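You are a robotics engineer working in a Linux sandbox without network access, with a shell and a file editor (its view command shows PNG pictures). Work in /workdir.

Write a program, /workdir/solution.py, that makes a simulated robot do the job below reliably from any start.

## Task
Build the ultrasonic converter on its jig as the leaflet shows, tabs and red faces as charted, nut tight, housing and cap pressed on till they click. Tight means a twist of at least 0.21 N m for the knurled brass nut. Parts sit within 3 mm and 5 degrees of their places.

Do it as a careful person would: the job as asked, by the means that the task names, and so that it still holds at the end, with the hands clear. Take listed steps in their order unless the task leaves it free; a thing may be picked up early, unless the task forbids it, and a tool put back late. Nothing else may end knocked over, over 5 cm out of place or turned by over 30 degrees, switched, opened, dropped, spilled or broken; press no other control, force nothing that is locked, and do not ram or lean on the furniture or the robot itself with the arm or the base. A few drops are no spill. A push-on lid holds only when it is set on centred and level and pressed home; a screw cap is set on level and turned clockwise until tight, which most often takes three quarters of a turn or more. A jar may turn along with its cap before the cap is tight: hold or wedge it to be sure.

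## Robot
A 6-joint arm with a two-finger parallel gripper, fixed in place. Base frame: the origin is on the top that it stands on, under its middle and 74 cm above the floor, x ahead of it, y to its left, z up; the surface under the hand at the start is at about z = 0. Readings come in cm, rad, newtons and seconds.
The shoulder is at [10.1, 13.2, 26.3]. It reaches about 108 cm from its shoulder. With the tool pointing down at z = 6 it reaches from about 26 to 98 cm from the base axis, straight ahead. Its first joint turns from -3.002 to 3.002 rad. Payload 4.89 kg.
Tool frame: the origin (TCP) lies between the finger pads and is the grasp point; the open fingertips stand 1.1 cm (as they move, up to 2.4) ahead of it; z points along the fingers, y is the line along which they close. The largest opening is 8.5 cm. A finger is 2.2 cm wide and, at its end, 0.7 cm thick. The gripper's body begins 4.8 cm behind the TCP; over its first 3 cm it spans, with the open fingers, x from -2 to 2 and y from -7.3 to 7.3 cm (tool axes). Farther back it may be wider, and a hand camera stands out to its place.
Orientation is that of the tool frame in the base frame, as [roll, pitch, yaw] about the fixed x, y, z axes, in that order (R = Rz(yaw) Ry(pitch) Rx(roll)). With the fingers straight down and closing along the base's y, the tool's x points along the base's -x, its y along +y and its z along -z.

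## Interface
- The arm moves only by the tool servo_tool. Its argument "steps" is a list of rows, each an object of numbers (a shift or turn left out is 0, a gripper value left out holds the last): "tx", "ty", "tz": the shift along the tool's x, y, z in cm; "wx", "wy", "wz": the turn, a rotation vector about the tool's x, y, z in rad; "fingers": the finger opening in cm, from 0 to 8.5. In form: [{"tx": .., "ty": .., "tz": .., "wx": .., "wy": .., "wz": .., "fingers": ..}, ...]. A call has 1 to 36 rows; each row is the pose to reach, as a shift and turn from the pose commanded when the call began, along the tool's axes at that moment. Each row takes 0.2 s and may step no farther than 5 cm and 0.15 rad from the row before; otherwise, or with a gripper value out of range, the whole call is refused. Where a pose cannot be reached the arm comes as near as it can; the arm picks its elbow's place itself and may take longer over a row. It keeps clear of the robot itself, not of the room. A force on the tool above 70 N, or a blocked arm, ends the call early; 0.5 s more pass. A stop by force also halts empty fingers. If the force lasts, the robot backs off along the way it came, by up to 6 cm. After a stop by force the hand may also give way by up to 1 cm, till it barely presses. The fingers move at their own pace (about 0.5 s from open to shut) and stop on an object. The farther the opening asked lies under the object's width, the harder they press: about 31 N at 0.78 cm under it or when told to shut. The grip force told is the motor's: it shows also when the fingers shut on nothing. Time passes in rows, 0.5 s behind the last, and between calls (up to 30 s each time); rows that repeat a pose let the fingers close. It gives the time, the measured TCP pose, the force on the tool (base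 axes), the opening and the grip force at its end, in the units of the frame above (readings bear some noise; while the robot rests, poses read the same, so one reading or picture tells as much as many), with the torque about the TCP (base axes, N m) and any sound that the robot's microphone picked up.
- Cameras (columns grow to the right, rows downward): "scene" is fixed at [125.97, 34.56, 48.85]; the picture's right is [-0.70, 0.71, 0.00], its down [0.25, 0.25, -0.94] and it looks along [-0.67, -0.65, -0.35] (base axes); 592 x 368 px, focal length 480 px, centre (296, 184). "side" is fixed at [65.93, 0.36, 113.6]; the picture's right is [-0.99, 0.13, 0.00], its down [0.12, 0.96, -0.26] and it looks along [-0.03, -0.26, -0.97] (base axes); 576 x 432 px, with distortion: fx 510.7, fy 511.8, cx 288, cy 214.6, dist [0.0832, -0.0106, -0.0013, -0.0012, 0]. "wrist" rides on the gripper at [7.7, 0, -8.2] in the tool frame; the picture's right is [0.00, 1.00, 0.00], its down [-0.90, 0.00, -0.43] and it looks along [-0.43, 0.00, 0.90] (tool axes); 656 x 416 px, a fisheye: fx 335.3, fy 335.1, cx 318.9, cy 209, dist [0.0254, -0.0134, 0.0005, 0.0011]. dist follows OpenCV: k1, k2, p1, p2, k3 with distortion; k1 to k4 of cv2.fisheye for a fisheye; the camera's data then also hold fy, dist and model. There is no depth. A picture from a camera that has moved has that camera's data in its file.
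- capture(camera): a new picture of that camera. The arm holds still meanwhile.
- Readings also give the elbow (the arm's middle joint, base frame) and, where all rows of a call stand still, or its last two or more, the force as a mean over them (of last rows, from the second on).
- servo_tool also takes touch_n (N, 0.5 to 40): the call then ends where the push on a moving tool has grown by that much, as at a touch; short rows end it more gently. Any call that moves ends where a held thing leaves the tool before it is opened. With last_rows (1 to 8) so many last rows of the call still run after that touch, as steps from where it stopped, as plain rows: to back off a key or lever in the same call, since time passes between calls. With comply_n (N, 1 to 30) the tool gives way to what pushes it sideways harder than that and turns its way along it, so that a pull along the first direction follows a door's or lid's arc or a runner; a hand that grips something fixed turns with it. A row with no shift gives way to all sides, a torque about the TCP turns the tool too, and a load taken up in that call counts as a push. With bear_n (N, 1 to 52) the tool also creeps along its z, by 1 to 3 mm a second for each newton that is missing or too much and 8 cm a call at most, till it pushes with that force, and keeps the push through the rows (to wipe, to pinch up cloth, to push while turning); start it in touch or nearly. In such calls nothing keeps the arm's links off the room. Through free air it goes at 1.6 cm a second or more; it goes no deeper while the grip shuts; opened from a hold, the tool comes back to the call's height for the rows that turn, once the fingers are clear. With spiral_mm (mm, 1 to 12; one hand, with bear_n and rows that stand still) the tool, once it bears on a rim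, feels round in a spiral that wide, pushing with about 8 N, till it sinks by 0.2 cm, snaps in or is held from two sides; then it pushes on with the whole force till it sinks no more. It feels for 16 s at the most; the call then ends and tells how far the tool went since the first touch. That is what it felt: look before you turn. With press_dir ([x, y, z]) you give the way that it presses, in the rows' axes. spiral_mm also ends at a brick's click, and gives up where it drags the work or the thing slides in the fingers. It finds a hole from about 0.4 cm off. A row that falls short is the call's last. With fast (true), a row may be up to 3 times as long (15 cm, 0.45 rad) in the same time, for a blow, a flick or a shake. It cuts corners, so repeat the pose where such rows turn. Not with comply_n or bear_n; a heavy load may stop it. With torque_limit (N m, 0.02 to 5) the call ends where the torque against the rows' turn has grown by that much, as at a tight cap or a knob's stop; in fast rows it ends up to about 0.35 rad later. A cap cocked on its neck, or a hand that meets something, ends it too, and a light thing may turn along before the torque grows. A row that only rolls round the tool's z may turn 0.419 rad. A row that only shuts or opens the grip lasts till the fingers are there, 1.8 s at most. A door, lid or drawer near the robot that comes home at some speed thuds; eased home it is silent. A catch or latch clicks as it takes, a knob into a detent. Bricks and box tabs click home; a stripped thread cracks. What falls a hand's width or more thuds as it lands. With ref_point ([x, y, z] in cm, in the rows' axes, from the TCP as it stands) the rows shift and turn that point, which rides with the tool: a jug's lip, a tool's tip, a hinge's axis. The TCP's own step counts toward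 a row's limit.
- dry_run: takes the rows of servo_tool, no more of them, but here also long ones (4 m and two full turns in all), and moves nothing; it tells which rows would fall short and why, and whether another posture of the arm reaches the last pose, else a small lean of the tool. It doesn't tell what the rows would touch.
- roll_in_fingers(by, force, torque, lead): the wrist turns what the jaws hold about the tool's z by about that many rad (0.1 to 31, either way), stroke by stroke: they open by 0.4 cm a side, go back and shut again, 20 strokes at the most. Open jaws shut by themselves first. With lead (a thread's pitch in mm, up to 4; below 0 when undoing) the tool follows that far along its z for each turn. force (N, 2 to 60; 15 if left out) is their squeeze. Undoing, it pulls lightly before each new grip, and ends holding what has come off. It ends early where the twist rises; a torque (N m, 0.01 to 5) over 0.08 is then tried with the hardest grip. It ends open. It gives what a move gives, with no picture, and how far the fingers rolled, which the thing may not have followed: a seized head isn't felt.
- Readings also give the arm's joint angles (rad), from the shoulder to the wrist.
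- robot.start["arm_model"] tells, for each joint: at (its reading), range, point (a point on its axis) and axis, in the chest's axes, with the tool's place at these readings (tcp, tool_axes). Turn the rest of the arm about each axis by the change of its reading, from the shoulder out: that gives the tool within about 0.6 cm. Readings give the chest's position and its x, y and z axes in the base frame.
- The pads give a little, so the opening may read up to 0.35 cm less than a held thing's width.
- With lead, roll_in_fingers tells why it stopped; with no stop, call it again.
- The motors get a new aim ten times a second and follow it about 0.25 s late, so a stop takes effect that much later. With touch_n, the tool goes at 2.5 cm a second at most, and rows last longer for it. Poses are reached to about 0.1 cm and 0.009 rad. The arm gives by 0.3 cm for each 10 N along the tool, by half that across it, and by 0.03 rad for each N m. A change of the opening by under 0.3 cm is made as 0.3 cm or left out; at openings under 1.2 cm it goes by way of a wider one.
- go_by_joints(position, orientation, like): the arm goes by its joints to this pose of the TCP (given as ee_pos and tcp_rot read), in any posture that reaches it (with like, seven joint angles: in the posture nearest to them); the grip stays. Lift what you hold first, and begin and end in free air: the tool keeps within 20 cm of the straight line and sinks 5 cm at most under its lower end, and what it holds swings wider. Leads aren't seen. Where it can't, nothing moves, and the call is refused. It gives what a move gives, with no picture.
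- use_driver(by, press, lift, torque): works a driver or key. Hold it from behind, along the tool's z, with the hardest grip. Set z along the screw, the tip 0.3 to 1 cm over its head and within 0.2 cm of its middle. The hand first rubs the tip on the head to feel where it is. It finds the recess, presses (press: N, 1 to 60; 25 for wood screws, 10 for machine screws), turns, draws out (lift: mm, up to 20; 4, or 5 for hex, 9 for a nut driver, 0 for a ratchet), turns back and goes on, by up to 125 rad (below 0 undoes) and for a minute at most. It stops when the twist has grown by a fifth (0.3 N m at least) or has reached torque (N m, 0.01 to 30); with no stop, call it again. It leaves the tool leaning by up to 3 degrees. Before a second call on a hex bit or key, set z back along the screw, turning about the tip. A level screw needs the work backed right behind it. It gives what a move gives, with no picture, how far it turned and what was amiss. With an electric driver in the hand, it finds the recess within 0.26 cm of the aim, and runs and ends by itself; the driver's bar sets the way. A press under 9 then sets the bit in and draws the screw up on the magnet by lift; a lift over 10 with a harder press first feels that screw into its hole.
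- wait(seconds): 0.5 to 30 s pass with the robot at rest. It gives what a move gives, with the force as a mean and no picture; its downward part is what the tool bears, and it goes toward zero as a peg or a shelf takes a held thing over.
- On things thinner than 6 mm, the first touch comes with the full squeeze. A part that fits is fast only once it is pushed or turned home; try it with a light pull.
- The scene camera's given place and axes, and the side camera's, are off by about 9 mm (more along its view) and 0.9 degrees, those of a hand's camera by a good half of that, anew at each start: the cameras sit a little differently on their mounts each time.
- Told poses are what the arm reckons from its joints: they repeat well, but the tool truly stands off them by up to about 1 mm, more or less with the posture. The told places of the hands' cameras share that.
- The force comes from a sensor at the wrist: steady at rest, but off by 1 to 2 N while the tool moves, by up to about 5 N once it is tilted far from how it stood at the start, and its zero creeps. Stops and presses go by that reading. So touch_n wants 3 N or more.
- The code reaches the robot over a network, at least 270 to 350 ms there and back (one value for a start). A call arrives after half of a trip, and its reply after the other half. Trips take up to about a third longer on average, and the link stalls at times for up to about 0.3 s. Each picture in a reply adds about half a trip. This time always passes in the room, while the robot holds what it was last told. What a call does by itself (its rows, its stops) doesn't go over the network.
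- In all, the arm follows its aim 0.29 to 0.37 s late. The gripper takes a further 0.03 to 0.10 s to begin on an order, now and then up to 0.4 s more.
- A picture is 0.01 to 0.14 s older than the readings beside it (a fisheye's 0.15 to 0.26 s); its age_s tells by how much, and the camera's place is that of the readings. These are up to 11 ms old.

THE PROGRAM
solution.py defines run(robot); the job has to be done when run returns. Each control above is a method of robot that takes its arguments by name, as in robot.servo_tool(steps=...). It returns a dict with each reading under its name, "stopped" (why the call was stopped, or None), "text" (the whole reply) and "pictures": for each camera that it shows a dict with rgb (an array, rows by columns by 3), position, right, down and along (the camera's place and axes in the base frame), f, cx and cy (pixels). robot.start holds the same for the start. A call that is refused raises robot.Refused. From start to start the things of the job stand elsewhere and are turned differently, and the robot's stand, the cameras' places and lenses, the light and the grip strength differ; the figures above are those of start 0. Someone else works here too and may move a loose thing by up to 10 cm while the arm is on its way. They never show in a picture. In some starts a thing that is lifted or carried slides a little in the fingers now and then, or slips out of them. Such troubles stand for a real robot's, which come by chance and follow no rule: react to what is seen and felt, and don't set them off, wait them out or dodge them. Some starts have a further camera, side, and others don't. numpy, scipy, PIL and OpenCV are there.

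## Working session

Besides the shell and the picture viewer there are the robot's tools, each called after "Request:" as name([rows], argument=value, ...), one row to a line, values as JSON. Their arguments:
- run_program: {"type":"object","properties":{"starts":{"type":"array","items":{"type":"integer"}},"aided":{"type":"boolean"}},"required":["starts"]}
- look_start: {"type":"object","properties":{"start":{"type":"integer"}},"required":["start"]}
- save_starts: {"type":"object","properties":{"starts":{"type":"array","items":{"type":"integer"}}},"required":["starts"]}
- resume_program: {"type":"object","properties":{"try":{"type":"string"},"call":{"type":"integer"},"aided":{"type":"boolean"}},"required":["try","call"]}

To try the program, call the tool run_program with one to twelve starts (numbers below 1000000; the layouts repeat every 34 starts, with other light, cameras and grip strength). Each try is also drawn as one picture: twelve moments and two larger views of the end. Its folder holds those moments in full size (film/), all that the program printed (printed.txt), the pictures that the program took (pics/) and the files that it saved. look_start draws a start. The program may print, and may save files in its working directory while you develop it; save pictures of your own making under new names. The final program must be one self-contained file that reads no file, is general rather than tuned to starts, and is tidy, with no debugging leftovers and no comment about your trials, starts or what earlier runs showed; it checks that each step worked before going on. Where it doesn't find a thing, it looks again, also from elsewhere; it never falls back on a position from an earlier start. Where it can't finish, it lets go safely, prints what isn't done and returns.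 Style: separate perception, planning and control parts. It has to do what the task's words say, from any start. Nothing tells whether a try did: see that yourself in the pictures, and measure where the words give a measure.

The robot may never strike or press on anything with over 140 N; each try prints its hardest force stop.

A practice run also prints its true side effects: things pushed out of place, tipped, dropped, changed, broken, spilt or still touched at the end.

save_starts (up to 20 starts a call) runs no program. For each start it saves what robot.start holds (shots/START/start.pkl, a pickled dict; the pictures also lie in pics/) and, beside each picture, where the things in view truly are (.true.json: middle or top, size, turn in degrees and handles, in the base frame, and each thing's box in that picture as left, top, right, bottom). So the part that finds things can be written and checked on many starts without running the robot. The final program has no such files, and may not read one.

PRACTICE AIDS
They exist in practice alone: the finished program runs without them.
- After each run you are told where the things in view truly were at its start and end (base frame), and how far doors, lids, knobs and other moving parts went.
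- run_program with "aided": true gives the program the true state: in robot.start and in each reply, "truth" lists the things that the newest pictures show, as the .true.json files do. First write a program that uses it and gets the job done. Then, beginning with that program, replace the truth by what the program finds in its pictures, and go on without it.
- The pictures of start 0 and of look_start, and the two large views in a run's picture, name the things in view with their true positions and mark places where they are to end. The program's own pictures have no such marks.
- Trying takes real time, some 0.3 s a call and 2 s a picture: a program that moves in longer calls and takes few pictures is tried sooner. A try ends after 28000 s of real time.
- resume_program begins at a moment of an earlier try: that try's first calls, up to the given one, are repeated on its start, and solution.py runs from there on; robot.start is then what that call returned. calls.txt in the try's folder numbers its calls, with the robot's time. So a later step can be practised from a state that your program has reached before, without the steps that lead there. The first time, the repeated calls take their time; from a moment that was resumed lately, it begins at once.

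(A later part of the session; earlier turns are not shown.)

```bash
cd /workdir/dev; cat src/f_parts.py src/g_bench.py
```

```text
# ----------------------------------------------------------------------------
# Perception: the parts
# ----------------------------------------------------------------------------

def shiny(test):
    """A metal's colour, or the glare that may hide it."""
    return lambda c: np.maximum(test(c), 0.5 * ramp(c[..., 0], 170, 200) * ramp(c[..., 1], 150, 180))


COLOURS = {SLEEVE: is_white, ELECTRODE: shiny(is_copper), RING: is_white, MASS: is_neutral,
           WASHER: is_neutral, NUT: shiny(is_brass), HOUSING: is_black, CAP: is_red}


def tab_outline(eye=None):
    reach, side, height = TAB
    path = [(ELECTRODE.radius, 0.05), (reach - 0.05, 0.05), (reach - 0.05, height - 0.05)]
    edges = [_stroke((a[0], y, a[1]), (b[0], y, b[1]), 4) for a, b in zip(path, path[1:]) for y in (side, -side)]
    return np.vstack(edges + [_stroke((x, -side, z), (x, side, z), 4) for x, z in path[1:]])


def part_outline(kind, eye, tab=True):
    """A part's edges in its own frame, as an eye at this place sees them."""
    half = kind.height / 2
    ends = (half, -half) if kind.height > 0.5 else (np.copysign(half, eye[2]),)
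    cuts = [kind.bevel / 2 * (z > 0 or kind.plain) for z in ends]
    edges = [_circle(kind.radius - cut, z - np.sign(z) * cut, int(14 + 12 * kind.radius)) for z, cut in zip(ends, cuts)]
    edges += [_circle(kind.bore, z, int(10 + 12 * kind.bore)) for z in ends if z < 0 or not kind.closed]
    if kind is RING:
        edges += [_circle(radius, half, int(10 + 12 * radius)) for radius in RING_FACE]
    if kind.height > 1:
        edges.append(_flanks(kind.radius, -half, half, eye, int(2.5 * kind.height)))
    if kind is HOUSING:
        radius, length = CONNECTOR
        edges += [_circle(radius, half + length, 12), _flanks(radius, half + 0.2, half + length, eye, 5),
                  _circle(FLANGE[0], half + FLANGE[1], 16)]
    edges = np.vstack(edges)
    if kind is ELECTRODE and tab:
        edges = np.vstack([edges[edges[:, 0] < kind.radius - 0.08], tab_outline()])
    points = edges[:, :3]
    hidden = Cylinder(Pose(np.zeros(3)), kind.radius, half).hides(eye, points, -0.02 - kind.bevel / 2)
    at_near_end = points + (eye - points) * ((np.copysign(half, eye[2]) - points[:, 2]) / (eye[2] - points[:, 2]))[:, None]
    through_bore = np.maximum(np.hypot(*points.T[:2]) - 0.15, np.hypot(*at_near_end.T[:2])) < kind.bore - 0.12
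    return edges[~hidden | (through_bore & (not kind.closed))]


def part_patches(kind, eye):
    """Points on the part's skin that face the eye, each lot with the colour that it should have."""
    half, up = kind.height / 2, np.copysign(1, eye[2])
    around = heading(np.linspace(0, 2 * np.pi, 14, endpoint=False))
    inner = 0 if kind.closed else kind.bore
    points = [(inner + f * (kind.radius - inner)) * around + up * half * UP for f in (0.35, 0.65)]
    normals = [np.tile(up * UP, (28, 1))]
    if kind.height > 1:
        points += [kind.radius * around + f * half * UP for f in (-0.7, -0.25, 0.25, 0.7)]
        normals += [around] * 4
    points, normals = np.vstack(points), np.vstack(normals)
    patches = [(points[(unit(eye - points) * normals).sum(1) > 0.4], is_red if kind is RING and up > 0 else COLOURS[kind])]
    if kind is HOUSING:
        pin = grid([-0.2, 0.2], [-0.2, 0.2], half + np.array([0.7, 1.0]))
        body = Cylinder(Pose(np.zeros(3)), kind.radius, half)
        patches.append((pin[~body.hides(eye, pin, 0.1)], is_neutral))
    return patches


def colour_match(views, thing, others=(), bench=None):
    """How well the pictures show the thing's colours at its place, and the bench's round it (0 to 1).

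    With no bench given, the thing may be in the hand's shade, where white looks grey."""
    matches = [[0.5], [0.5], [0.5]]
    for view in views:
        eye = thing.pose.into(view.pose.p)
        patches = dict(enumerate(part_patches(thing.kind, eye)))
        if bench is not None:
            patches[2] = (part_fringe(thing.kind, eye), is_bench)
        for index, (local, test) in patches.items():
            points = thing.pose.out(local)
            pixels = view.project(points[view.shows(points) & in_sight(view.pose.p, points, others)])
            if len(pixels):
                colours = view.sample(pixels)
                match = (is_neutral if test is is_white and bench is None else test)(colours)
                if test is is_bench:
                    match += is_neutral(colours) * bench.covers(view.on_level(pixels, BOARD[2] / 2), 0.8)
                matches[index].extend(match)
    skin, pin, fringe = map(np.mean, matches)
    return float(skin * (0.5 + 0.5 * pin if thing.kind is HOUSING else 1) * (1 if bench is None else 0.2 + 0.8 * fringe))


def likeness(views, thing, others, bench=None):
    """How clearly the pictures show the thing's edges and colours about its place (0 to 1)."""
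    probes = [Probe(view, partial(part_outline, thing.kind, tab=False), thing.pose, 2, others) for view in views]
    clearness = np.concatenate([[]] + [probe.nearest_edges(2)[1] for probe in probes])
    return clearness.sum() / (len(clearness) + 8) * colour_match(views, thing, others, bench)


def part_fringe(kind, eye):
    """Points that show just outside a part's round body."""
    gap = 0.012 * np.linalg.norm(eye) + 0.1
    half = kind.height / 2
    points = np.vstack([_circle(kind.radius + gap, z, 16)[:, :3] for z in (-half, 0, half)])
    return points[~Cylinder(Pose(np.zeros(3)), kind.radius, half).hides(eye, eye + 2 * (points - eye), gap / 2)]


def attitudes(kind, any_way):
    """The ways a part may rest: as it is laid out, or after a fall."""
    ways = [turn(np.pi / 2 * heading(a)) for a in np.arange(0, np.pi if kind.height > 2 else 2 * np.pi, np.pi / 14)]
    flat = [np.eye(3), FLIPPED] if kind is RING or (any_way and not kind.plain) else [np.eye(3)]
    if not any_way:
        return ways if kind is HOUSING else flat
    leaning = [turn(0.45 * heading(a)) @ axes for a in np.arange(8) * np.pi / 4 for axes in flat]
    return flat + (leaning if kind.height < kind.radius * 1.2 else []) + (ways if kind.height > 1 else [])


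def _window(image, corner, size):
    return image[corner[1]:corner[1] + size, corner[0]:corner[0] + size]


def open_ground(view, solids):
    """The pixels that show free room just over the bench."""
    height, width = view.image.shape[:2]
    columns, rows = np.arange(4, width, 8), np.arange(4, height, 8)
    points = view.on_level(grid(columns, rows, 0)[:, :2], 1.5)
    free = view.shows(points) & in_sight(view.pose.p, points, solids) & view.is_near(points)
    return cv2.resize(free.reshape(len(rows), -1).astype(np.float32), (width, height))


def spot_parts(view, kind, ways, free):
    """The places in one picture that look most like a part, as rough things."""
    tile, pad = 40, 160
    tests = [is_red, is_white] if kind is RING else [COLOURS[kind]]
    colours = {test: np.pad(test(view.image) * free, pad) for test in tests}
    edges = np.pad(view.edge_maps, ((0, 0), (pad, pad), (pad, pad)))
    peaks = []
    for corner in grid(*[np.arange(0, size, tile) for size in free.shape[::-1]], 0)[:, :2].astype(int):
        if max(_window(image, corner + pad - 8, tile + 16).sum() for image in colours.values()) < 25:
            continue
        middle = corner + tile // 2
        for axes in ways:
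            level = (0.0 if kind is HOUSING else 1.0) - Thing(kind, Pose(np.zeros(3), axes)).foot
            pose = Pose(view.on_level(middle, level), axes)
            eye = pose.into(view.pose.p)

            def corners(local):
                return np.clip(np.rint(view.project(pose.out(local)) - middle), -pad, pad - tile).astype(int) + corner + pad

            skin, test = part_patches(kind, eye)[0]
            score = sum(_window(colours[test], at, tile) for at in corners(skin)) / (len(skin) + 1)
            if np.max(score) < 0.45:
                continue
            rim = part_outline(kind, eye, tab=False)
            along = view.project(pose.out(rim[:, :3] + 0.01 * rim[:, 3:])) - view.project(pose.out(rim[:, :3]))
            across = np.rint(np.arctan2(along[:, 1], along[:, 0]) * 8 / np.pi + 4).astype(int) % 8
            score *= sum(_window(edges[k], at, tile) for k, at in zip(across, corners(rim[:, :3]))) / len(rim)
            best = corner + np.unravel_index(score.argmax(), score.shape)[::-1]
            peaks.append((score.max(), Thing(kind, Pose(view.on_level(best, level), axes))))
    return _distinct([thing for score, thing in sorted(peaks, key=lambda p: -p[0]) if score > 0.1])[:12]


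def _distinct(things):
    """Of things in one place, the first few that differ in attitude or height."""
    kept = []
    for thing in things:
        near = [t for t in kept if level_gap(t.pose.p, thing.pose.p) < thing.kind.radius]
        if len(near) < 3 and all(t.pose.axis @ thing.pose.axis < 0.8 or abs(t.foot - thing.foot) > 0.5 for t in near):
            kept.append(thing)
    return kept


def turn_to_tab(views, pose, others, yaws):
    """An electrode's pose, turned about its axis to where the pictures show its tab best, and how well (0 to 1)."""
    rim, disc = tab_outline(), Cylinder(pose, ELECTRODE.radius, ELECTRODE.height / 2)
    skin = np.vstack([grid([2.05, 2.2], [-0.35, 0, 0.35], 0.05), grid([2.35], [-0.35, 0, 0.35], [0.4, 0.8])])
    scores = np.zeros((len(yaws), len(views)))
    for i, j in np.ndindex(scores.shape):
        turned, view = pose @ Pose.level(np.zeros(3), yaws[i]), views[j]
        points, eye = turned.out(skin), view.pose.p
        telling = view.shows(points) & in_sight(eye, points, others) & ~disc.hides(eye, 2 * points - eye)
        gap, clearness = Probe(view, lambda _: rim, turned, 1, others).nearest_edges(1)
        scores[i, j] = ((clearness * ramp(np.abs(gap), 2.5, 0.5)).sum() / len(rim)
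                        + ((is_coppery(view.colours(points)) - 0.5) * telling).mean()) / 1.5
    best = scores.sum(1).argmax()
    return pose @ Pose.level(np.zeros(3), yaws[best]), float(scores[best].max() + scores[best].mean()) / 2


@dataclass
class Sighting:
    thing: Thing
    score: float


def best_views(views, point, others, count=4):
    """The nearest views that show a point."""
    views = [view for view in views
             if view.shows(point, 1.0) and view.is_near(point) and in_sight(view.pose.p, point, others)]
    return sorted(views, key=lambda view: np.linalg.norm(view.pose.p - point))[:count]


def fit_part(views, thing, spread, others=(), bench=None, reaches=(3, 2, 1.5), axes=np.eye(3), tab=False):
    """Refine a part's pose; the score tells how well edges and colours bear it out."""
    if not views:
        return Sighting(thing, 0.0)
    fit = fit_edges(views, partial(part_outline, thing.kind, tab=tab), thing.pose, spread, reaches, others, axes)
    thing = thing.at(fit.pose)
    return Sighting(thing, fit.support * colour_match(views, thing, others, bench))


def settle(views, thing, bench, any_way):
    """Fit a part that rests somewhere: level, unless it clearly leans."""
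    others = bench.fixtures()
    views = best_views(views, thing.pose.p + UP, others)
    free = Sighting(thing, 0.0)
    if any_way:
        free = fit_part(views, thing, (1, 1, 0.3, 0.2, 0.2, 0.2), others, bench, (4, 3, 2, 1.5))
    level = fit_part(views, levelled(free.thing, bench), (1, 1, 1e-3, 1e-3, 1e-3, 0.2), others, bench, (4, 2.5, 1.5))
    return level if level.score > 0.9 * free.score else free


def levelled(thing, bench):
    """The nearest pose in which the thing stands or lies squarely on the ground."""
    axis = unit(thing.pose.axis * ([1, 1, 0] if thing.lying else UP))
    swing = np.cross(thing.pose.axis, axis)
    even = thing.at(Pose(thing.pose.p, turn(unit(swing) * np.arcsin(np.linalg.norm(swing))) @ thing.pose.R))
    level = min(bench.levels(thing.pose.p), key=lambda z: abs(z - even.foot))
    return even.at(even.pose.shifted((level - even.foot) * UP))


def _along_sight(view, spot, bench, any_way):
    """The places on a spot's line of sight where the part may rest, squarely or else leaning on something."""
    kind, places = spot.kind, []
    for level in np.linspace(0, PEG_LEVEL, 5) if any_way else [PEG_LEVEL * (kind in ON_PEGS)]:
        place = view.on_level(view.project(spot.pose.p), spot.pose.p[2] - spot.foot + level)
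        propped = any_way and bench.covers(place, kind.radius) and level > bench.levels(place)[0] - 0.6
        if propped or min(abs(level - z) for z in bench.levels(place)) < 0.3:
            places.append(spot.at(Pose(place, spot.pose.R)))
    places += [thing.flipped() for thing in places if kind.closed and spot.lying]
    return [thing for thing in places if not bench.is_taken(thing)]


def find_parts(fresh, views, kind, bench, any_way=False, count=1):
    """Sightings of a kind of part in the fresh views, where no other is known to be; the likeliest first."""
    others = bench.fixtures()
    roughs = [rough for view in fresh for spot in spot_parts(view, kind, attitudes(kind, any_way), open_ground(view, others))
              for rough in _along_sight(view, spot, bench, any_way)]
    roughs.sort(key=lambda t: -likeness(best_views(views, t.pose.p + UP, others), t, others, bench))
    found = [settle(views, rough, bench, any_way) for rough in _distinct(roughs)[:2 * count + 4 + 6 * any_way]]
    return sorted((s for s in found if not bench.is_taken(s.thing)), key=lambda s: -s.score)


def with_tab(views, thing, others, swing=np.pi):
    """The thing turned, by up to `swing`, as the pictures show its tab; the score tells how clearly they do.

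    An electrode that leans may also lie upside down."""
    if thing.kind is not ELECTRODE:
        return Sighting(thing, 1.0)
    if not views:
        return Sighting(thing, 0.0)
    pose = thing.pose
    if swing > 1:
        faces = [face for face in (pose, thing.flipped().pose) if face.axis[2] > 0 or thing.lean > 0.1]
        turned = [turn_to_tab(views, face, others, np.arange(-swing, swing, 0.04)) for face in faces]
        pose, swing = max(turned, key=lambda t: t[1])[0], 0.1
    pose, score = turn_to_tab(views, pose, others, np.linspace(-swing, swing, 41))
    fit = fit_part(views, thing.at(pose), (0.03, 0.03, 1e-3, 1e-3, 1e-3, 0.05), others, None, (1.5, 1.5), pose.R, True)
    return Sighting(fit.thing, score)


def confirm(view, thing, bench):
    """Find a known part again in a close view."""
    others = bench.fixtures()
    moved = thing.at(slide(view, partial(part_outline, thing.kind, tab=False), thing.pose, 8, others=others))
    swing = 0.1 if thing.lying else 1e-3
    found = fit_part([view], moved, (0.5, 0.5, 1e-3, 1e-3, 1e-3, swing), others)
    return Sighting(with_tab([view], found.thing, others, 0.3).thing, found.score)


def fit_held(view, thing):
    """Where a held thing is now; it may have slid in the fingers since it was taken."""
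    outline, axes = partial(part_outline, thing.kind, tab=False), view.hand.R
    kept = fit_edges([view], outline, thing.pose, (0.15, 0.1, 0.03, 0.01, 0.02, 1e-3), (8, 5, 3, 2, 1.5), axes=axes)
    sunk = slide(view, outline, thing.pose, 22, np.array([UP, axes[:, 1]]))
    slid = fit_edges([view], outline, sunk, (0.15, 0.1, 0.4, 0.02, 0.15, 1e-3), (6, 4, 3, 2, 1.5), axes=axes)
    margin = 0.03 if np.linalg.norm(slid.pose.p - kept.pose.p) > 0.3 else 0.2
    moved = np.linalg.norm(kept.pose.p - thing.pose.p) > 0.3 or slid.support > kept.support + margin
    return with_tab([view], thing.at((slid if moved else kept).pose), (), 0.3).thing


def find_on_bolt(views, step, bench):
    """The step's part on the bolt: squarely on its seat, unless it clearly hangs or lies the wrong way up."""
    kind, others = step.kind, replace(bench, loose=[]).solids()
    ways = [axes for axes in attitudes(kind, True) if abs(axes[2, 2]) > 0.5]
    roughs = [Thing(kind, bench.jig @ Pose(step.seat.p + rise * UP, axes))
              for rise in np.arange(0, max(BOLT_TOP - step.foot, 1.3) + 0.2, 0.25) for axes in ways]
    roughs.sort(key=lambda rough: -likeness(views, rough, others))
    seated = fit_part(views, Thing(kind, bench.jig @ step.seat), (0.1, 0.1, 0.04, 0.005, 0.005, 1e-3), others)
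    free = max((fit_part(views, rough, (0.1, 0.1, 0.2, 0.15, 0.15, 1e-3), others, reaches=(4, 3, 2, 1.5))
                for rough in roughs[:6]), key=lambda s: s.score)
    body = seated if seated.score > 0.8 * free.score else free
    tab = with_tab(views, body.thing, others)
    if body is seated:
        charted = with_tab(views, body.thing, others, 0.3)
        tab = charted if charted.score > 0.8 * tab.score else tab
    return Sighting(tab.thing, min(body.score, tab.score))


def find_seat(view, bench, held, step):
    """The jig's frame as this view has it, shifted to the middle of what the held part must go over."""
    hiding = [solid for thing in bench.built + [held] for solid in thing.solids()]
    jig = fit_edges([view], jig_outline, bench.jig, (0.2, 0.2, 0.1, 0.002, 0.002, 0.01), (3, 2, 1.5), hiding).pose
    guides = [thing for thing in bench.built if thing.kind is {ELECTRODE: SLEEVE, RING: SLEEVE, CAP: HOUSING}.get(step.kind)]
    for guide in guides:
        hiding = [solid for thing in bench.built + [held] if thing is not guide for solid in thing.solids()]
        centred = guide.at(Pose(np.r_[jig.p[:2], jig.p[2] + guide.pose.p[2]], jig.R))
        fit = fit_edges([view], partial(part_outline, guide.kind), centred.pose, (0.08, 0.08, 0.02, 0.003, 0.003, 1e-3),
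                        others=hiding + [jig_solids(jig)[-1]] * (guide.kind is SLEEVE))
        if fit.support > 0.3:
            return jig.shifted(np.clip(fit.pose.p - centred.pose.p, -0.12, 0.12) * [1, 1, 0])
    return jig


# ----------------------------------------------------------------------------
# Perception: the boards, the leaflet and the chart
# ----------------------------------------------------------------------------

CELL = 0.5
BENCH_X, BENCH_Y = np.arange(-66, 66, CELL), np.arange(-42, 42, CELL)


def _match_plan(views, jig, solids, level, patches, yaws):
    """Lay a pattern of (points, colour test) on the bench as seen from above.

    Gives the best score for each cell of the plan, and the pose that goes with it."""
    cells = jig.out(grid(BENCH_X, BENCH_Y, level))
    seen = np.array([view.shows(cells) & in_sight(view.pose.p, cells, solids) for view in views])
    colours = np.array([view.colours(cells) for view in views])
    plans = [((test(colours) * seen).sum(0) + 0.1) / (seen.sum(0) + 0.2) for _, test in patches]
    plans = [plan.reshape(len(BENCH_Y), -1).astype(np.float32) for plan in plans]
    scores = []
    for yaw in yaws:
        score = 0.0
        for plan, (points, _) in zip(plans, patches):
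            kernel = np.zeros((101, 101), np.float32)
            columns, rows = np.rint(points @ turn(yaw * UP).T / CELL + 50).astype(int).T[:2]
            np.add.at(kernel, (rows, columns), 1 / len(points) / len(patches))
            score = score + cv2.filter2D(plan, -1, kernel, borderType=cv2.BORDER_CONSTANT)
        scores.append(score.ravel())
    return cells * [1, 1, 0], np.max(scores, 0), jig.yaw + yaws[np.argmax(scores, 0)]


def _best_places(cells, scores, yaws, least, apart, count=2):
    places = []
    while len(places) < count and scores.max() > least:
        best = scores.argmax()
        places.append(Pose.level(cells[best], yaws[best]))
        scores = scores * (np.linalg.norm(cells - cells[best], axis=1) > apart)
    return places


def board_outline(eye):
    return _rectangle(-np.array(BOARD[:2]), BOARD[:2], BOARD[2], 14)


def card_outline(eye):
    width, height, lean = CARD
    rise = np.array([0, np.tan(lean), 1]) * height / 2
    feet = np.array([[-width, 0, 0], [width, 0, 0]])
    return np.vstack([_stroke(*feet, 40)] + [_stroke(foot, foot + rise, 16) for foot in feet])


def find_cards(views, jig):
    """The leaflet and the chart, by the line where paper meets the bench."""
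    width, along = CARD[0], np.linspace(-CARD[0] + 1, CARD[0] - 1, 30)
    patches = [(grid(along, [0.3, 0.7], 0), is_white), (grid(along, [-0.8, -1.4], 0), lambda c: 1 - is_white(c)),
               (grid([-width - 1.6, -width - 1, width + 1, width + 1.6], [0, 0.5], 0), is_bench)]
    match = _match_plan(views, jig, jig_solids(jig) + STAND, 0.5, patches, np.radians(np.arange(-40, 41, 2)))
    return [fit_edges(views, card_outline, pose, (2, 2, 1e-3, 1e-3, 1e-3, 0.1), (8, 5, 3, 2), STAND).pose
            for pose in _best_places(*match, 0.7, 38)]


def find_boards(views, bench):
    """The two peg boards: dark oblongs with the bench all round them."""
    x, y, z = BOARD
    patches = [(_rectangle((0.6 - x, 0.6 - y), (x - 0.6, y - 0.6), 0, 14)[:, :3], is_dark),
               (_rectangle((-x - 1, -y - 1), (x + 1, y + 1), 0, 14)[:, :3], lambda c: 1 - is_dark(c))]
    solids = bench.fixtures()
    match = _match_plan(views, bench.jig, solids, z, patches, np.radians(np.arange(0, 180, 3)))
    return [fit_edges(views, board_outline, pose, (1, 1, 1e-3, 1e-3, 1e-3, 0.1), (5, 3, 2), solids).pose
            for pose in _best_places(*match, 0.75, 2 * y)]


def least_seen(views, bench, around, spread, tried):
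    """The middle of the patch of bench that the views have shown worst; nearer to `around` counts more."""
    solids = bench.fixtures() + [Cylinder.between(Pose(SHOULDER * [1, 1, 0]), 9, 10, 36)]
    cells = bench.jig.out(grid(np.arange(-56, 57, 2), np.arange(-28, 23, 2), 1.5))
    cells = cells[np.min([solid.distance(cells) for solid in solids], 0) > 0.5]
    seen = sum(view.shows(cells, 1.0) * in_sight(view.pose.p, cells, solids, 1.0)
               * ramp(np.linalg.norm(cells - view.pose.p, axis=1), 58, 38) for view in views)
    need = 0.15 ** seen / (1 + (np.linalg.norm(cells - around, axis=1) / spread) ** 3)
    gain = np.exp(-((cells[:, None] - cells[None]) ** 2).sum(-1) / 120) @ need
    for point in tried:
        gain *= 1 - 0.9 * np.exp(-((cells - point) ** 2).sum(-1) / 60)
    return cells[np.argmax(gain * np.sqrt(need))]
```

```bash
cd /workdir/dev; cat src/m_arm.py src/n_grasp.py
```

```text
# ----------------------------------------------------------------------------
# Planning: the arm and the room it needs
# ----------------------------------------------------------------------------

SHOULDER = np.array([6.0, 0.0, 26.3])
UPPER_ARM, FOREARM, SIDESTEP, WRIST, HAND = 42.5, 39.2, 13.4, 10.0, 24.2
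JOINT_LOW = np.array([-2.85, -1.5, 0.3, -1.05, 0.5, -2.9])
JOINT_HIGH = np.array([2.85, 1.85, 2.7, 4.65, 2.64, 2.9])


def joints_for(tool, slack=0.0):
    """The six joint angles for a tool pose (elbow up), or None if it is out of reach."""
    wrist = tool.p - HAND * tool.axis - SHOULDER
    reach = np.hypot(wrist[0], wrist[1])
    if reach < SIDESTEP + 1:
        return None
    base = wrap(bearing(wrist) - np.arcsin(SIDESTEP / reach))
    ahead, left = heading(base), heading(base + np.pi / 2)
    link = unit(np.cross(tool.axis, left))
    end = wrist - SIDESTEP * left - WRIST * link
    bend = (end @ end - UPPER_ARM ** 2 - FOREARM ** 2) / (2 * UPPER_ARM * FOREARM)
    if abs(bend) > 1:
        return None
    elbow = np.arccos(bend)
    lift = np.arctan2(end @ ahead, end[2]) - np.arctan2(FOREARM * np.sin(elbow), UPPER_ARM + FOREARM * bend)
    pitch = lift + elbow - np.arctan2(-link[2], link @ ahead)
    roll = np.arctan2(np.cross(-link, tool.R[:, 0]) @ tool.axis, -link @ tool.R[:, 0])
    joints = np.array([base, lift, elbow, pitch, np.arccos(tool.axis @ left), roll])
    return joints if (joints >= JOINT_LOW - slack).all() and (joints <= JOINT_HIGH + slack).all() else None


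def arm_at(joints):
    """The tool pose and the places of the elbow and the three wrist joints."""
    base, lift, bend, pitch, swing, roll = joints
    ahead, left = heading(base), heading(base + np.pi / 2)

    def along(angle):
        return np.sin(angle) * ahead + np.cos(angle) * UP

    elbow = SHOULDER + UPPER_ARM * along(lift)
    first = elbow + FOREARM * along(lift + bend)
    link = along(np.pi / 2 + lift + bend - pitch)
    second = first + SIDESTEP * left
    third = second + WRIST * link
    z = np.cos(swing) * left + np.sin(swing) * np.cross(left, link)
    x = -np.cos(roll) * link - np.sin(roll) * np.cross(z, link)
    return Pose(third + HAND * z, np.stack([x, np.cross(z, x), z], 1)), (elbow, first, second, third)


def _balls(start, end, radius, count):
    return np.c_[np.linspace(start, end, count), np.full(count, radius)]


def _skin(low, high, spacing):
    """Points all over a box's surface."""
    points = grid(*[np.linspace(a, b, int((b - a) / spacing) + 2) for a, b in zip(low, high)])
    return points[((points == low) | (points == high)).any(1)]


@lru_cache(maxsize=None)
def finger_points(opening):
    return np.vstack([_skin(low, high, 0.8 if high[2] > 0 else 1.1) for low, high in finger_boxes(opening)])


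def thing_points(thing):
    """Points on the rims of a thing's round bodies."""
    around = heading(np.linspace(0, 2 * np.pi, 12, endpoint=False))
    return np.vstack([solid.pose.out(solid.radius * around + z * UP) for solid in thing.solids()
                      if isinstance(solid, Cylinder) for z in (-solid.half, 0, solid.half)])


HAND_BALLS = np.vstack([_balls([0, 0, -11], [0, 0, -24], 4.2, 5),
                        [[8.2, 0, -9.3, 2.3], [5.3, 0, -10.5, 1.6], [-4.5, 0, -10.5, 2.3]]])


def _nearest(solids, points, radii=0.0):
    gaps = [(points[:, 2] - radii).min()] + [(solid.distance(points) - radii).min() for solid in solids]
    return float(min(gaps))


def _apart(balls, others):
    gaps = np.linalg.norm(balls[:, None, :3] - others[None, :, :3], axis=-1) - balls[:, 3:] - others[:, 3]
    return float(gaps.min())


def arm_room(joints, solids):
    """The least gap of arm, wrist and camera to the solids, the bench and the robot itself."""
    tool, (elbow, first, second, third) = arm_at(joints)
    left = heading(joints[0] + np.pi / 2)
    trunk = np.vstack([_balls(SHOULDER - 14 * UP, SHOULDER + 2 * UP, 7.0, 4),
                       _balls(SHOULDER, SHOULDER + 15 * left, 7.0, 4),
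                       _balls(SHOULDER + 13.8 * left, elbow + 13.8 * left, 5.5, 10)])
    forearm = _balls(elbow, first, 4.8, 10)
    wrist = np.vstack([_balls(first, second, 5.0, 4), _balls(1.4 * second - 0.4 * third, third, 5.0, 4),
                       [[*(third - 3 * tool.axis), 4.5]]])
    hand = np.c_[tool.out(HAND_BALLS[:, :3]), HAND_BALLS[:, 3]]
    fingers = _balls(tool.out([0, -4, -4]), tool.out([0, 4, -4]), 4.0, 3)
    upper = np.vstack([_balls(SHOULDER + 13.8 * left, elbow + 13.8 * left, 7.5, 12),
                       _balls(elbow, elbow + 13.8 * left, 6.0, 4)])
    body = np.vstack([upper, forearm, wrist, hand])
    return min(_nearest(solids + STAND, body[:, :3], body[:, 3]),
               _apart(np.vstack([forearm[-1:], wrist, hand, fingers]), trunk),
               _apart(np.vstack([hand[[0, 1, 5, 6, 7]], fingers]), np.vstack([forearm, wrist[:2]])))


def finger_room(tool, opening, solids):
    """The least gap of the fingers to the solids, the bench and the robot's stand."""
    near = [s for s in solids + STAND if s.distance(tool.p) < 16]
    return _nearest(near, tool.out(finger_points(round(opening, 1))))


def has_room(tool, opening, solids, gap, arm_gap=1.0):
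    joints = joints_for(tool)
    return (joints is not None and finger_room(tool, opening, solids) >= gap
            and arm_room(joints, solids) >= arm_gap)


def line(start, end, step=4.0, swing=0.12):
    """Poses along the straight way from one pose to another, without the first."""
    rotation = Rotation.from_matrix(start.R.T @ end.R).as_rotvec()
    count = int(max(np.linalg.norm(end.p - start.p) / step, np.linalg.norm(rotation) / swing)) + 1
    return [Pose(start.p + f * (end.p - start.p), start.R @ turn(f * rotation))
            for f in np.arange(1, count + 1) / count]


def _sweep(start, end):
    """Joint angles from one posture to another, in steps that fit a row."""
    poses = [arm_at(joints)[0] for joints in np.linspace(start, end, 7)]
    pace = max(max(np.linalg.norm(a.p - b.p) / 4.5, a.angle_to(b) / 0.135) for a, b in zip(poses, poses[1:]))
    return list(np.linspace(start, end, int(6 * pace) + 2)[1:])


def _lookouts(joints):
    """Postures above a given one, from which the way across the bench is likelier to be free."""
    tool = arm_at(joints)[0]
    lifted = [joints_for(tool.shifted(rise * UP)) for rise in (6, 14)]
    hub = np.array([joints[0], 0.05, 1.85, 1.9, np.pi / 2, joints[5]])
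    return [[]] + [[q] for q in lifted if q is not None] + [[hub]] + [[q, hub] for q in lifted if q is not None]


def _wander(start, end, is_free):
    """A route found by growing free moves at random from both ends till they meet, or None."""
    chance, trees = np.random.default_rng(0), ([[start]], [[end]])
    for count in range(500):
        ours, theirs = trees[count % 2], trees[1 - count % 2]
        aim = start + chance.random() * (end - start) + chance.normal(0, 0.4, 6)
        branch = min(ours, key=lambda b: np.linalg.norm(b[-1] - aim))
        tip = branch[-1] + chance.uniform(0.1, 0.4) * unit(aim - branch[-1])
        if is_free([branch[-1], tip]):
            ours.append(branch + [tip])
            other = min(theirs, key=lambda b: np.linalg.norm(b[-1] - tip))
            if is_free([tip, other[-1]]):
                route = ours[-1] + other[::-1]
                return route[::-1] if count % 2 else route
    return None


def plan_path(joints, goal, opening, solids, load=None):
    """Tool poses from a posture to a goal that keep clear of all; `load` is a held thing in the tool frame."""
    end = joints_for(goal)
    if end is None:
        return None
    carried = None if load is None else thing_points(load)

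    def room(q):
        tool = arm_at(q)[0]
        gaps = [finger_room(tool, opening, solids), arm_room(q, solids)]
        return min(gaps + ([] if load is None else [_nearest(solids + STAND, tool.out(carried))]))

    ends = [(arm_at(q)[0].p, room(q)) for q in (joints, end)]

    def enough(q):
        tool = arm_at(q)[0]
        same = joints_for(tool, 0.1)
        return (same is not None and np.allclose(same, q, atol=0.01)
                and room(q) >= min([2.5] + [gap - 0.3 + 0.1 * np.linalg.norm(tool.p - p) for p, gap in ends]))

    def is_free(route):
        return all(enough(q) for a, b in zip(route, route[1:]) for q in np.linspace(a, b, 2 * len(_sweep(a, b)) + 1)[1:])

    routes = [[joints, *rise, *fall[::-1], end] for rise in _lookouts(joints) for fall in _lookouts(end)]
    routes.sort(key=lambda r: np.abs(np.diff(r, axis=0))[:, :5].sum() + 0.1 * len(r))
    route = next(filter(is_free, routes), None) or _wander(joints, end, is_free)
    return route and [arm_at(q)[0] for a, b in zip(route, route[1:]) for q in _sweep(a, b)]


# ----------------------------------------------------------------------------
# Planning: how to take a thing and where to set it
# ----------------------------------------------------------------------------

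STANDOFF = 7.0      # the fingers come and go from this far back
CAMERA = np.array([7.7, 0.0, -8.2])
TILTS = np.radians([0, 10, -10, 20, -20, 30, -30, 40, -40, 50, -50, 60, -60, 70, -70])
TOPPLE = np.radians(68)     # a disc that is let go at this lean falls on its face


def pointing_down(facing, tilt=0.0):
    """Tool axes with the camera towards `facing`, and the fingers swung that way by `tilt`."""
    return turn(facing * UP) @ FLIPPED @ turn([0, tilt, 0])


def backed(tool, by):
    return tool.shifted(-by * tool.axis)


def holding(load, place):
    """The tool pose that brings a held thing to a place."""
    return place @ load.pose.inverse()


@dataclass
class Grasp:
    """A way to take a thing: the tool's pose, and the thing as it will lie in the tool frame."""
    thing: Thing
    tool: Pose
    load: Thing
    width: float
    gape: float

    @property
    def opening(self):
        return self.width + self.gape

    @property
    def way_out(self):
        """Straight up off the peg or the bolt, then back along the fingers."""
        lifted = self.tool.shifted(max(1.5, (BOLT_TOP + 1 - self.thing.foot) * self.thing.on_bolt) * UP)
        return [lifted, backed(lifted, STANDOFF - 1.5)]

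    @property
    def slant(self):
        """The swing about the closing line from the tool's -z to the thing's z."""
        return float(np.arctan2(self.load.pose.axis[0], -self.load.pose.axis[2]))

    def following(self, thing):
        return replace(self, thing=thing, tool=thing.pose @ self.thing.pose.inverse() @ self.tool)


def _across_lying(thing, facing, tilt, roll):
    """The pads go as low as the ground allows, and no nearer to the foot than standing it up will.

    `roll` swings the hand round the thing's axis."""
    kind, axes = thing.kind, pointing_down(facing, tilt)
    top = -np.sign(axes[:, 2] @ thing.pose.axis) * thing.pose.axis if kind.plain and tilt else thing.pose.axis
    corners = np.array([[x, 0, fingertip(2 * kind.radius)] for x in (-1.1, 1.1)]) @ axes.T
    along = (-0.2 if kind is HOUSING else 0.2 - kind.height / 2) - (corners @ top).min()
    depth = min((kind.radius - 0.15 - (kind.radius + 1.1) * abs(np.sin(roll))) / np.cos(roll), 1.9)
    swing = turn(roll * thing.pose.axis)
    return Pose(thing.pose.p + along * top - (depth + corners[:, 2].min()) * swing @ UP, swing @ axes)


def _round_standing(thing, facing, tilt):
    kind = thing.kind
    frame = thing.pose.R if thing.pose.axis[2] > 0 else thing.pose.R @ FLIPPED
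    axes, corner = frame @ pointing_down(facing, tilt), 0.8 * np.clip(tilt / 0.8, -1, 1)
    spot = thing.pose.p + (kind.grip - kind.height / 2) * frame[:, 2]
    return Pose(spot - axes @ [-corner, 0, fingertip(2 * kind.radius)], axes)


def _by_tab(thing, facing, tilt, inset):
    """A flat electrode can't be pinched off the ground, but the edges of its tab can."""
    axes = thing.pose.R @ pointing_down(facing, tilt)
    spot = thing.pose.out([TAB[0] - inset, 0, 0.2 + 1.1 * abs(np.sin(tilt))])
    return Pose(spot - axes @ [0, 0, fingertip(2 * TAB[1])], axes)


def _off_the_ground(tool, openings, others):
    """The tool pose, raised between its pads till the fingers clear the bench, the boards and the plate."""
    slabs = [solid for solid in others if solid.pose.p[2] < BOARD[2] and isinstance(solid, Box)]
    gap = min(_nearest(slabs, tool.out(finger_points(round(opening, 1)))) for opening in openings)
    way = UP - tool.R[2, 1] * tool.R[:, 1]
    return tool.shifted(max(0.0, 0.1 - gap) * way / max(way[2], 0.3))


def _pads_hold(grasp):
    """Whether enough of the thing's flank, or of its tab's edge, lies between the pads."""
    kind, by_tab = grasp.load.kind, grasp.width < 2 * grasp.load.kind.radius
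    low, length = (np.array([TAB[0], 0, 0]), TAB[2]) if by_tab else (-kind.height / 2 * UP, kind.height)
    flank = grasp.load.pose.out(np.linspace(low, low + length * UP, 21))
    inside = (np.abs(flank[:, 0]) < 1.0) & (flank[:, 2] < fingertip(grasp.width) - 0.05)
    return inside.mean() * length >= (0.4 if by_tab else min(0.25 * length, 1.0))


def _raw_grasps(thing, tilt, roll, gape, others):
    """With a roll, the pads meet an electrode askew and set it straight as they shut."""
    width = 2 * thing.kind.radius
    if thing.kind is ELECTRODE and thing.pose.axis[2] > 0:
        width, insets = 2 * TAB[1], (-0.15, 0.65) if roll else (-0.15,)
        tools = [_by_tab(thing, facing, tilt, inset) for facing in (np.pi, 0) for inset in insets]
    elif thing.lying:
        tools = [_across_lying(thing, bearing(thing.pose.axis) + way, tilt, roll) for way in (0, np.pi)]
    else:
        facings = [22.5, -22.5, 157.5, -157.5] if thing.kind is ELECTRODE else np.arange(0, 360, 15)
        tools = [_round_standing(thing, facing, tilt) for facing in np.radians(facings)]
    tip = Pose(fingertip(width) * UP)
    skew = tip @ Pose(np.zeros(3), turn([roll * (thing.kind is ELECTRODE), 0, 0])) @ tip.inverse()
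    tools = [_off_the_ground(tool @ skew, (width, width + gape), others) for tool in tools]
    return filter(_pads_hold, (Grasp(thing.at(thing.pose), tool, thing.at(skew @ tool.inverse() @ thing.pose), width, gape)
                               for tool in tools))


def find_grasps(bench, thing, wanted, rolls=(0.0,)):
    """The wanted ways to take a thing, about the best first; they are worked out as they are asked for."""
    others = bench.solids()
    for gape in (1.5, 0.7):
        for lean in np.unique(np.abs(TILTS)):
            found = []
            tilts = TILTS[np.abs(TILTS) == lean]
            for grasp in (g for tilt in tilts for roll in rolls for g in _raw_grasps(thing, tilt, roll, gape, others)):
                tool = grasp.tool
                stations = [tool, backed(tool, 3), backed(tool, STANDOFF), *grasp.way_out]
                if (wanted(grasp) and all(joints_for(pose) is not None for pose in stations)
                        and finger_room(tool, grasp.opening, thing.solids()) > 0.05
                        and finger_room(tool, grasp.width, others) > 0.03
                        and all(has_room(pose, grasp.opening, others, 0.05) for pose in stations)):
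                    found.append(grasp)
            yield from sorted(found, key=lambda g: _awkwardness(g, others))


def _awkwardness(grasp, others):
    joints = joints_for(grasp.tool)
    fingers = grasp.tool.out(finger_points(round(grasp.opening, 1)))
    beside = min(solid.distance(fingers).min() for solid in others)
    cost = 3 * max(0, 1.0 - beside) + max(0, 4 - arm_room(joints, others)) + 0.1 * abs(joints[5])
    cost += 0.5 * (grasp.tool.R[2, 0] < -0.1) + 5 * abs(grasp.tool.R[2, 1])
    return cost + 2 * (grasp.load.kind is ELECTRODE and grasp.load.pose.p[0] < 0)


def hover_rise(step):
    """How far over its seat a part is clear of the bolt, or the cap of the connector."""
    top = STEPS[0][1] + HOUSING.height + CONNECTOR[1] if step.kind is CAP else BOLT_TOP
    return top + 1.0 - step.foot


def release_gap(grasp, place):
    """How far over its seat a thing is let go, so that the fingertips stay above what is there."""
    tips = holding(grasp.load, place).out(grid([-1.1, 1.1], [0], fingertip(grasp.width)))
    return max(0.0, place.p[2] - grasp.load.kind.height / 2 + 0.12 - tips[:, 2].min())


def plan_fitting(bench, grasp, step):
    """A pose of the part on its seat, in the jig's frame, for which the hand has room all the way down."""
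    solids, options = bench.solids(), []
    face = FLIPPED if step.face == EITHER and abs(grasp.slant) > np.pi / 2 else np.eye(3)
    for yaw in np.radians(np.arange(0, 360, 15)) if step.tab is None else [0]:
        seat = Pose(step.seat.p, turn(yaw * UP) @ step.seat.R @ face)
        tool = holding(grasp.load, bench.jig @ seat).shifted(release_gap(grasp, seat) * UP)
        if all(has_room(tool.shifted(f * hover_rise(step) * UP), grasp.opening, solids, 0.02) for f in (0, 0.5, 1.2)):
            joints, across = joints_for(tool), abs(tool.R[:, 1] @ bench.jig.R[:, 0])
            options.append((3 * across + 0.3 * abs(joints[5]) + abs(joints[4] - np.pi / 2), seat))
    return min(options, key=lambda o: o[0])[1] if options else None


def upright_tilt(grasp, step):
    """The tool's tilt when it holds the thing the right way up."""
    turns = [0, np.pi] if step.face == EITHER else [0 if step.face > 0 else np.pi]
    return min((wrap(grasp.slant + t) for t in turns), key=abs)


def fits_on(step, grasp, slack=0.0):
    """Whether the grasp will do at the jig; what is screwed or pressed on is held from straight above."""
    return abs(upright_tilt(grasp, step)) < slack + (0.03 if step.kind in FASTENED else 0.55)


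def righting_tilts(step, grasp):
    """The tool tilts at which the thing would be set down upright or, if upside down, half way there."""
    thing, leans = grasp.thing, np.zeros(1)
    if not (thing.lying or thing.is_way_up(step)):
        leans = np.array([1, -1]) * (np.pi / 2 if step.kind.height > 1 else TOPPLE)
    return [tilt for tilt in wrap(upright_tilt(grasp, step) + leans) if -0.8 < tilt < 1.32]


def level_tilts(grasp, thing):
    """The least tool tilt at which the thing would be set down squarely, about the way up that it is."""
    quarters = round(np.arccos(np.clip(thing.pose.axis[2], -1, 1)) / (np.pi / 2))
    return [min((wrap(grasp.slant + way * quarters * np.pi / 2) for way in (1, -1)), key=abs)]


def free_spots(bench):
    """Spots on the bench with room round them and for the arm, about the handiest first."""
    solids, given = bench.solids(), []
    spots = bench.jig.out(grid(np.arange(-39, 40, 3), np.arange(-21, 10, 3), 0.0))
    gaps = np.min([solid.distance(spots + UP) for solid in solids + STAND], 0)
    strain = np.abs(np.linalg.norm(spots[:, :2] - SHOULDER[:2], axis=1) - 58) + 30 * ramp(spots[:, 0], 15, -5)
    costs = 0.1 * strain + 0.03 * np.linalg.norm(spots - bench.jig.p, axis=1) + np.maximum(0, 10 - gaps)
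    for spot in spots[np.argsort(costs)]:
        over = Pose(spot + 6 * UP, pointing_down(bearing(SHOULDER - spot)))
        if all(level_gap(spot, other) > 5 for other in given) and has_room(over, 0.0, solids, 1.0, 2.0):
            given.append(spot)
            yield spot


def fitting_grasps(bench, thing, step):
    """The ways to take a thing with which it can go straight to its seat."""
    return (grasp for grasp in find_grasps(bench, thing, partial(fits_on, step)) if plan_fitting(bench, grasp, step))


def plan_parking(bench, grasp, tilts, step):
    """Where to set a held thing down, with the tool at one of these tilts, so that it is better to take."""
    solids = bench.solids()
    for spot in islice(free_spots(bench), 12):
        options = []
        for tilt in tilts:
            for facing in np.radians(np.arange(0, 360, 20)):
                parked = grasp.load.at(Pose(spot, pointing_down(facing, tilt) @ grasp.load.pose.R))
                parked = parked.at(parked.pose.shifted(-parked.foot * UP))
                tool = holding(grasp.load, parked.pose)
                drop = max(0.0, 0.1 - finger_room(tool, grasp.width, []))
                stations = [pose.shifted(drop * UP) for pose in (tool, tool.shifted(3 * UP), backed(tool, STANDOFF))]
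                if (drop < 0.6 and _nearest(solids, thing_points(parked) + UP) > 0.9
                        and all(has_room(pose, grasp.opening, solids, 0.05) for pose in stations)):
                    joints = joints_for(stations[0])
                    cost = abs(joints[4] - np.pi / 2) + 0.2 * abs(joints[5]) + max(0, 5 - arm_room(joints, solids))
                    options.append((cost, parked))
        for _, parked in sorted(options, key=lambda o: o[0]):
            onward = (fitting_grasps(bench, parked, step) if parked.is_way_up(step)
                      else find_grasps(bench, parked, partial(righting_tilts, step)))
            if 0.3 < parked.lean < 1.4 or next(onward, None):
                return parked.pose
            if not (parked.lying or parked.kind is ELECTRODE):
                break
    return None


@dataclass
class Plan:
    """Take a thing; park it for a better grasp, or else bring it to its seat."""
    thing: Thing
    grasp: Grasp
    parking: Pose = None


def plan_handling(bench, things, step):
    """Plans that bring one of the things to its seat, or else stand it up, or else move it; about the best first."""
    rests = [replace(bench, loose=[t for t in bench.loose if t is not thing]) for thing in things]
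    for thing, rest in zip(things, rests):
        yield from (Plan(thing, grasp) for grasp in islice(fitting_grasps(rest, thing, step), 6))
    for thing, rest in zip(things, rests):
        level = partial(level_tilts, thing=thing)
        stages = [(lambda g: [t for t in righting_tilts(step, g) if t < 1.08], [0.0]),
                  (partial(righting_tilts, step), [0.0]), (level, [0.0])]
        rolls = (0.2, 0.35, 0.5) if thing.lying else (0.05, 0.2, 0.35) if thing.kind is ELECTRODE else ()
        stages += [(level, [roll, -roll]) for roll in rolls]
        for tilts, rolls in stages:
            for grasp in islice(find_grasps(rest, thing, tilts, rolls), 6):
                parking = plan_parking(rest, grasp, tilts(grasp), step)
                if parking is not None:
                    yield Plan(thing, grasp, parking)


def find_viewpoints(bench, joints, target, distance, tilts, facings=None, opening=8.5, sight=0.26):
    """Tool poses from which the hand camera has a clear view of a point, the handiest first.

    The first of the tilts is the one wished for.  The point is to show `sight` rad from the tool's z, towards the fingers."""
    solids, screens, found = bench.solids(), replace(bench, jig=None, built=[]).fixtures(), []
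    for tilt in tilts:
        for facing in np.radians(np.arange(0, 360, 20)) if facings is None else facings:
            axes = pointing_down(facing, tilt)
            eye = target - distance * axes @ [-np.sin(sight), 0, np.cos(sight)]
            tool = Pose(eye - axes @ CAMERA, axes)
            if has_room(tool, opening, solids, 2.0, 2.0) and in_sight(eye, target + UP, screens, 0.5):
                found.append((4 * abs(tilt - tilts[0]) + 0.4 * np.abs(joints_for(tool) - joints).sum(), tool))
    return [tool for _, tool in sorted(found, key=lambda f: f[0])]
```

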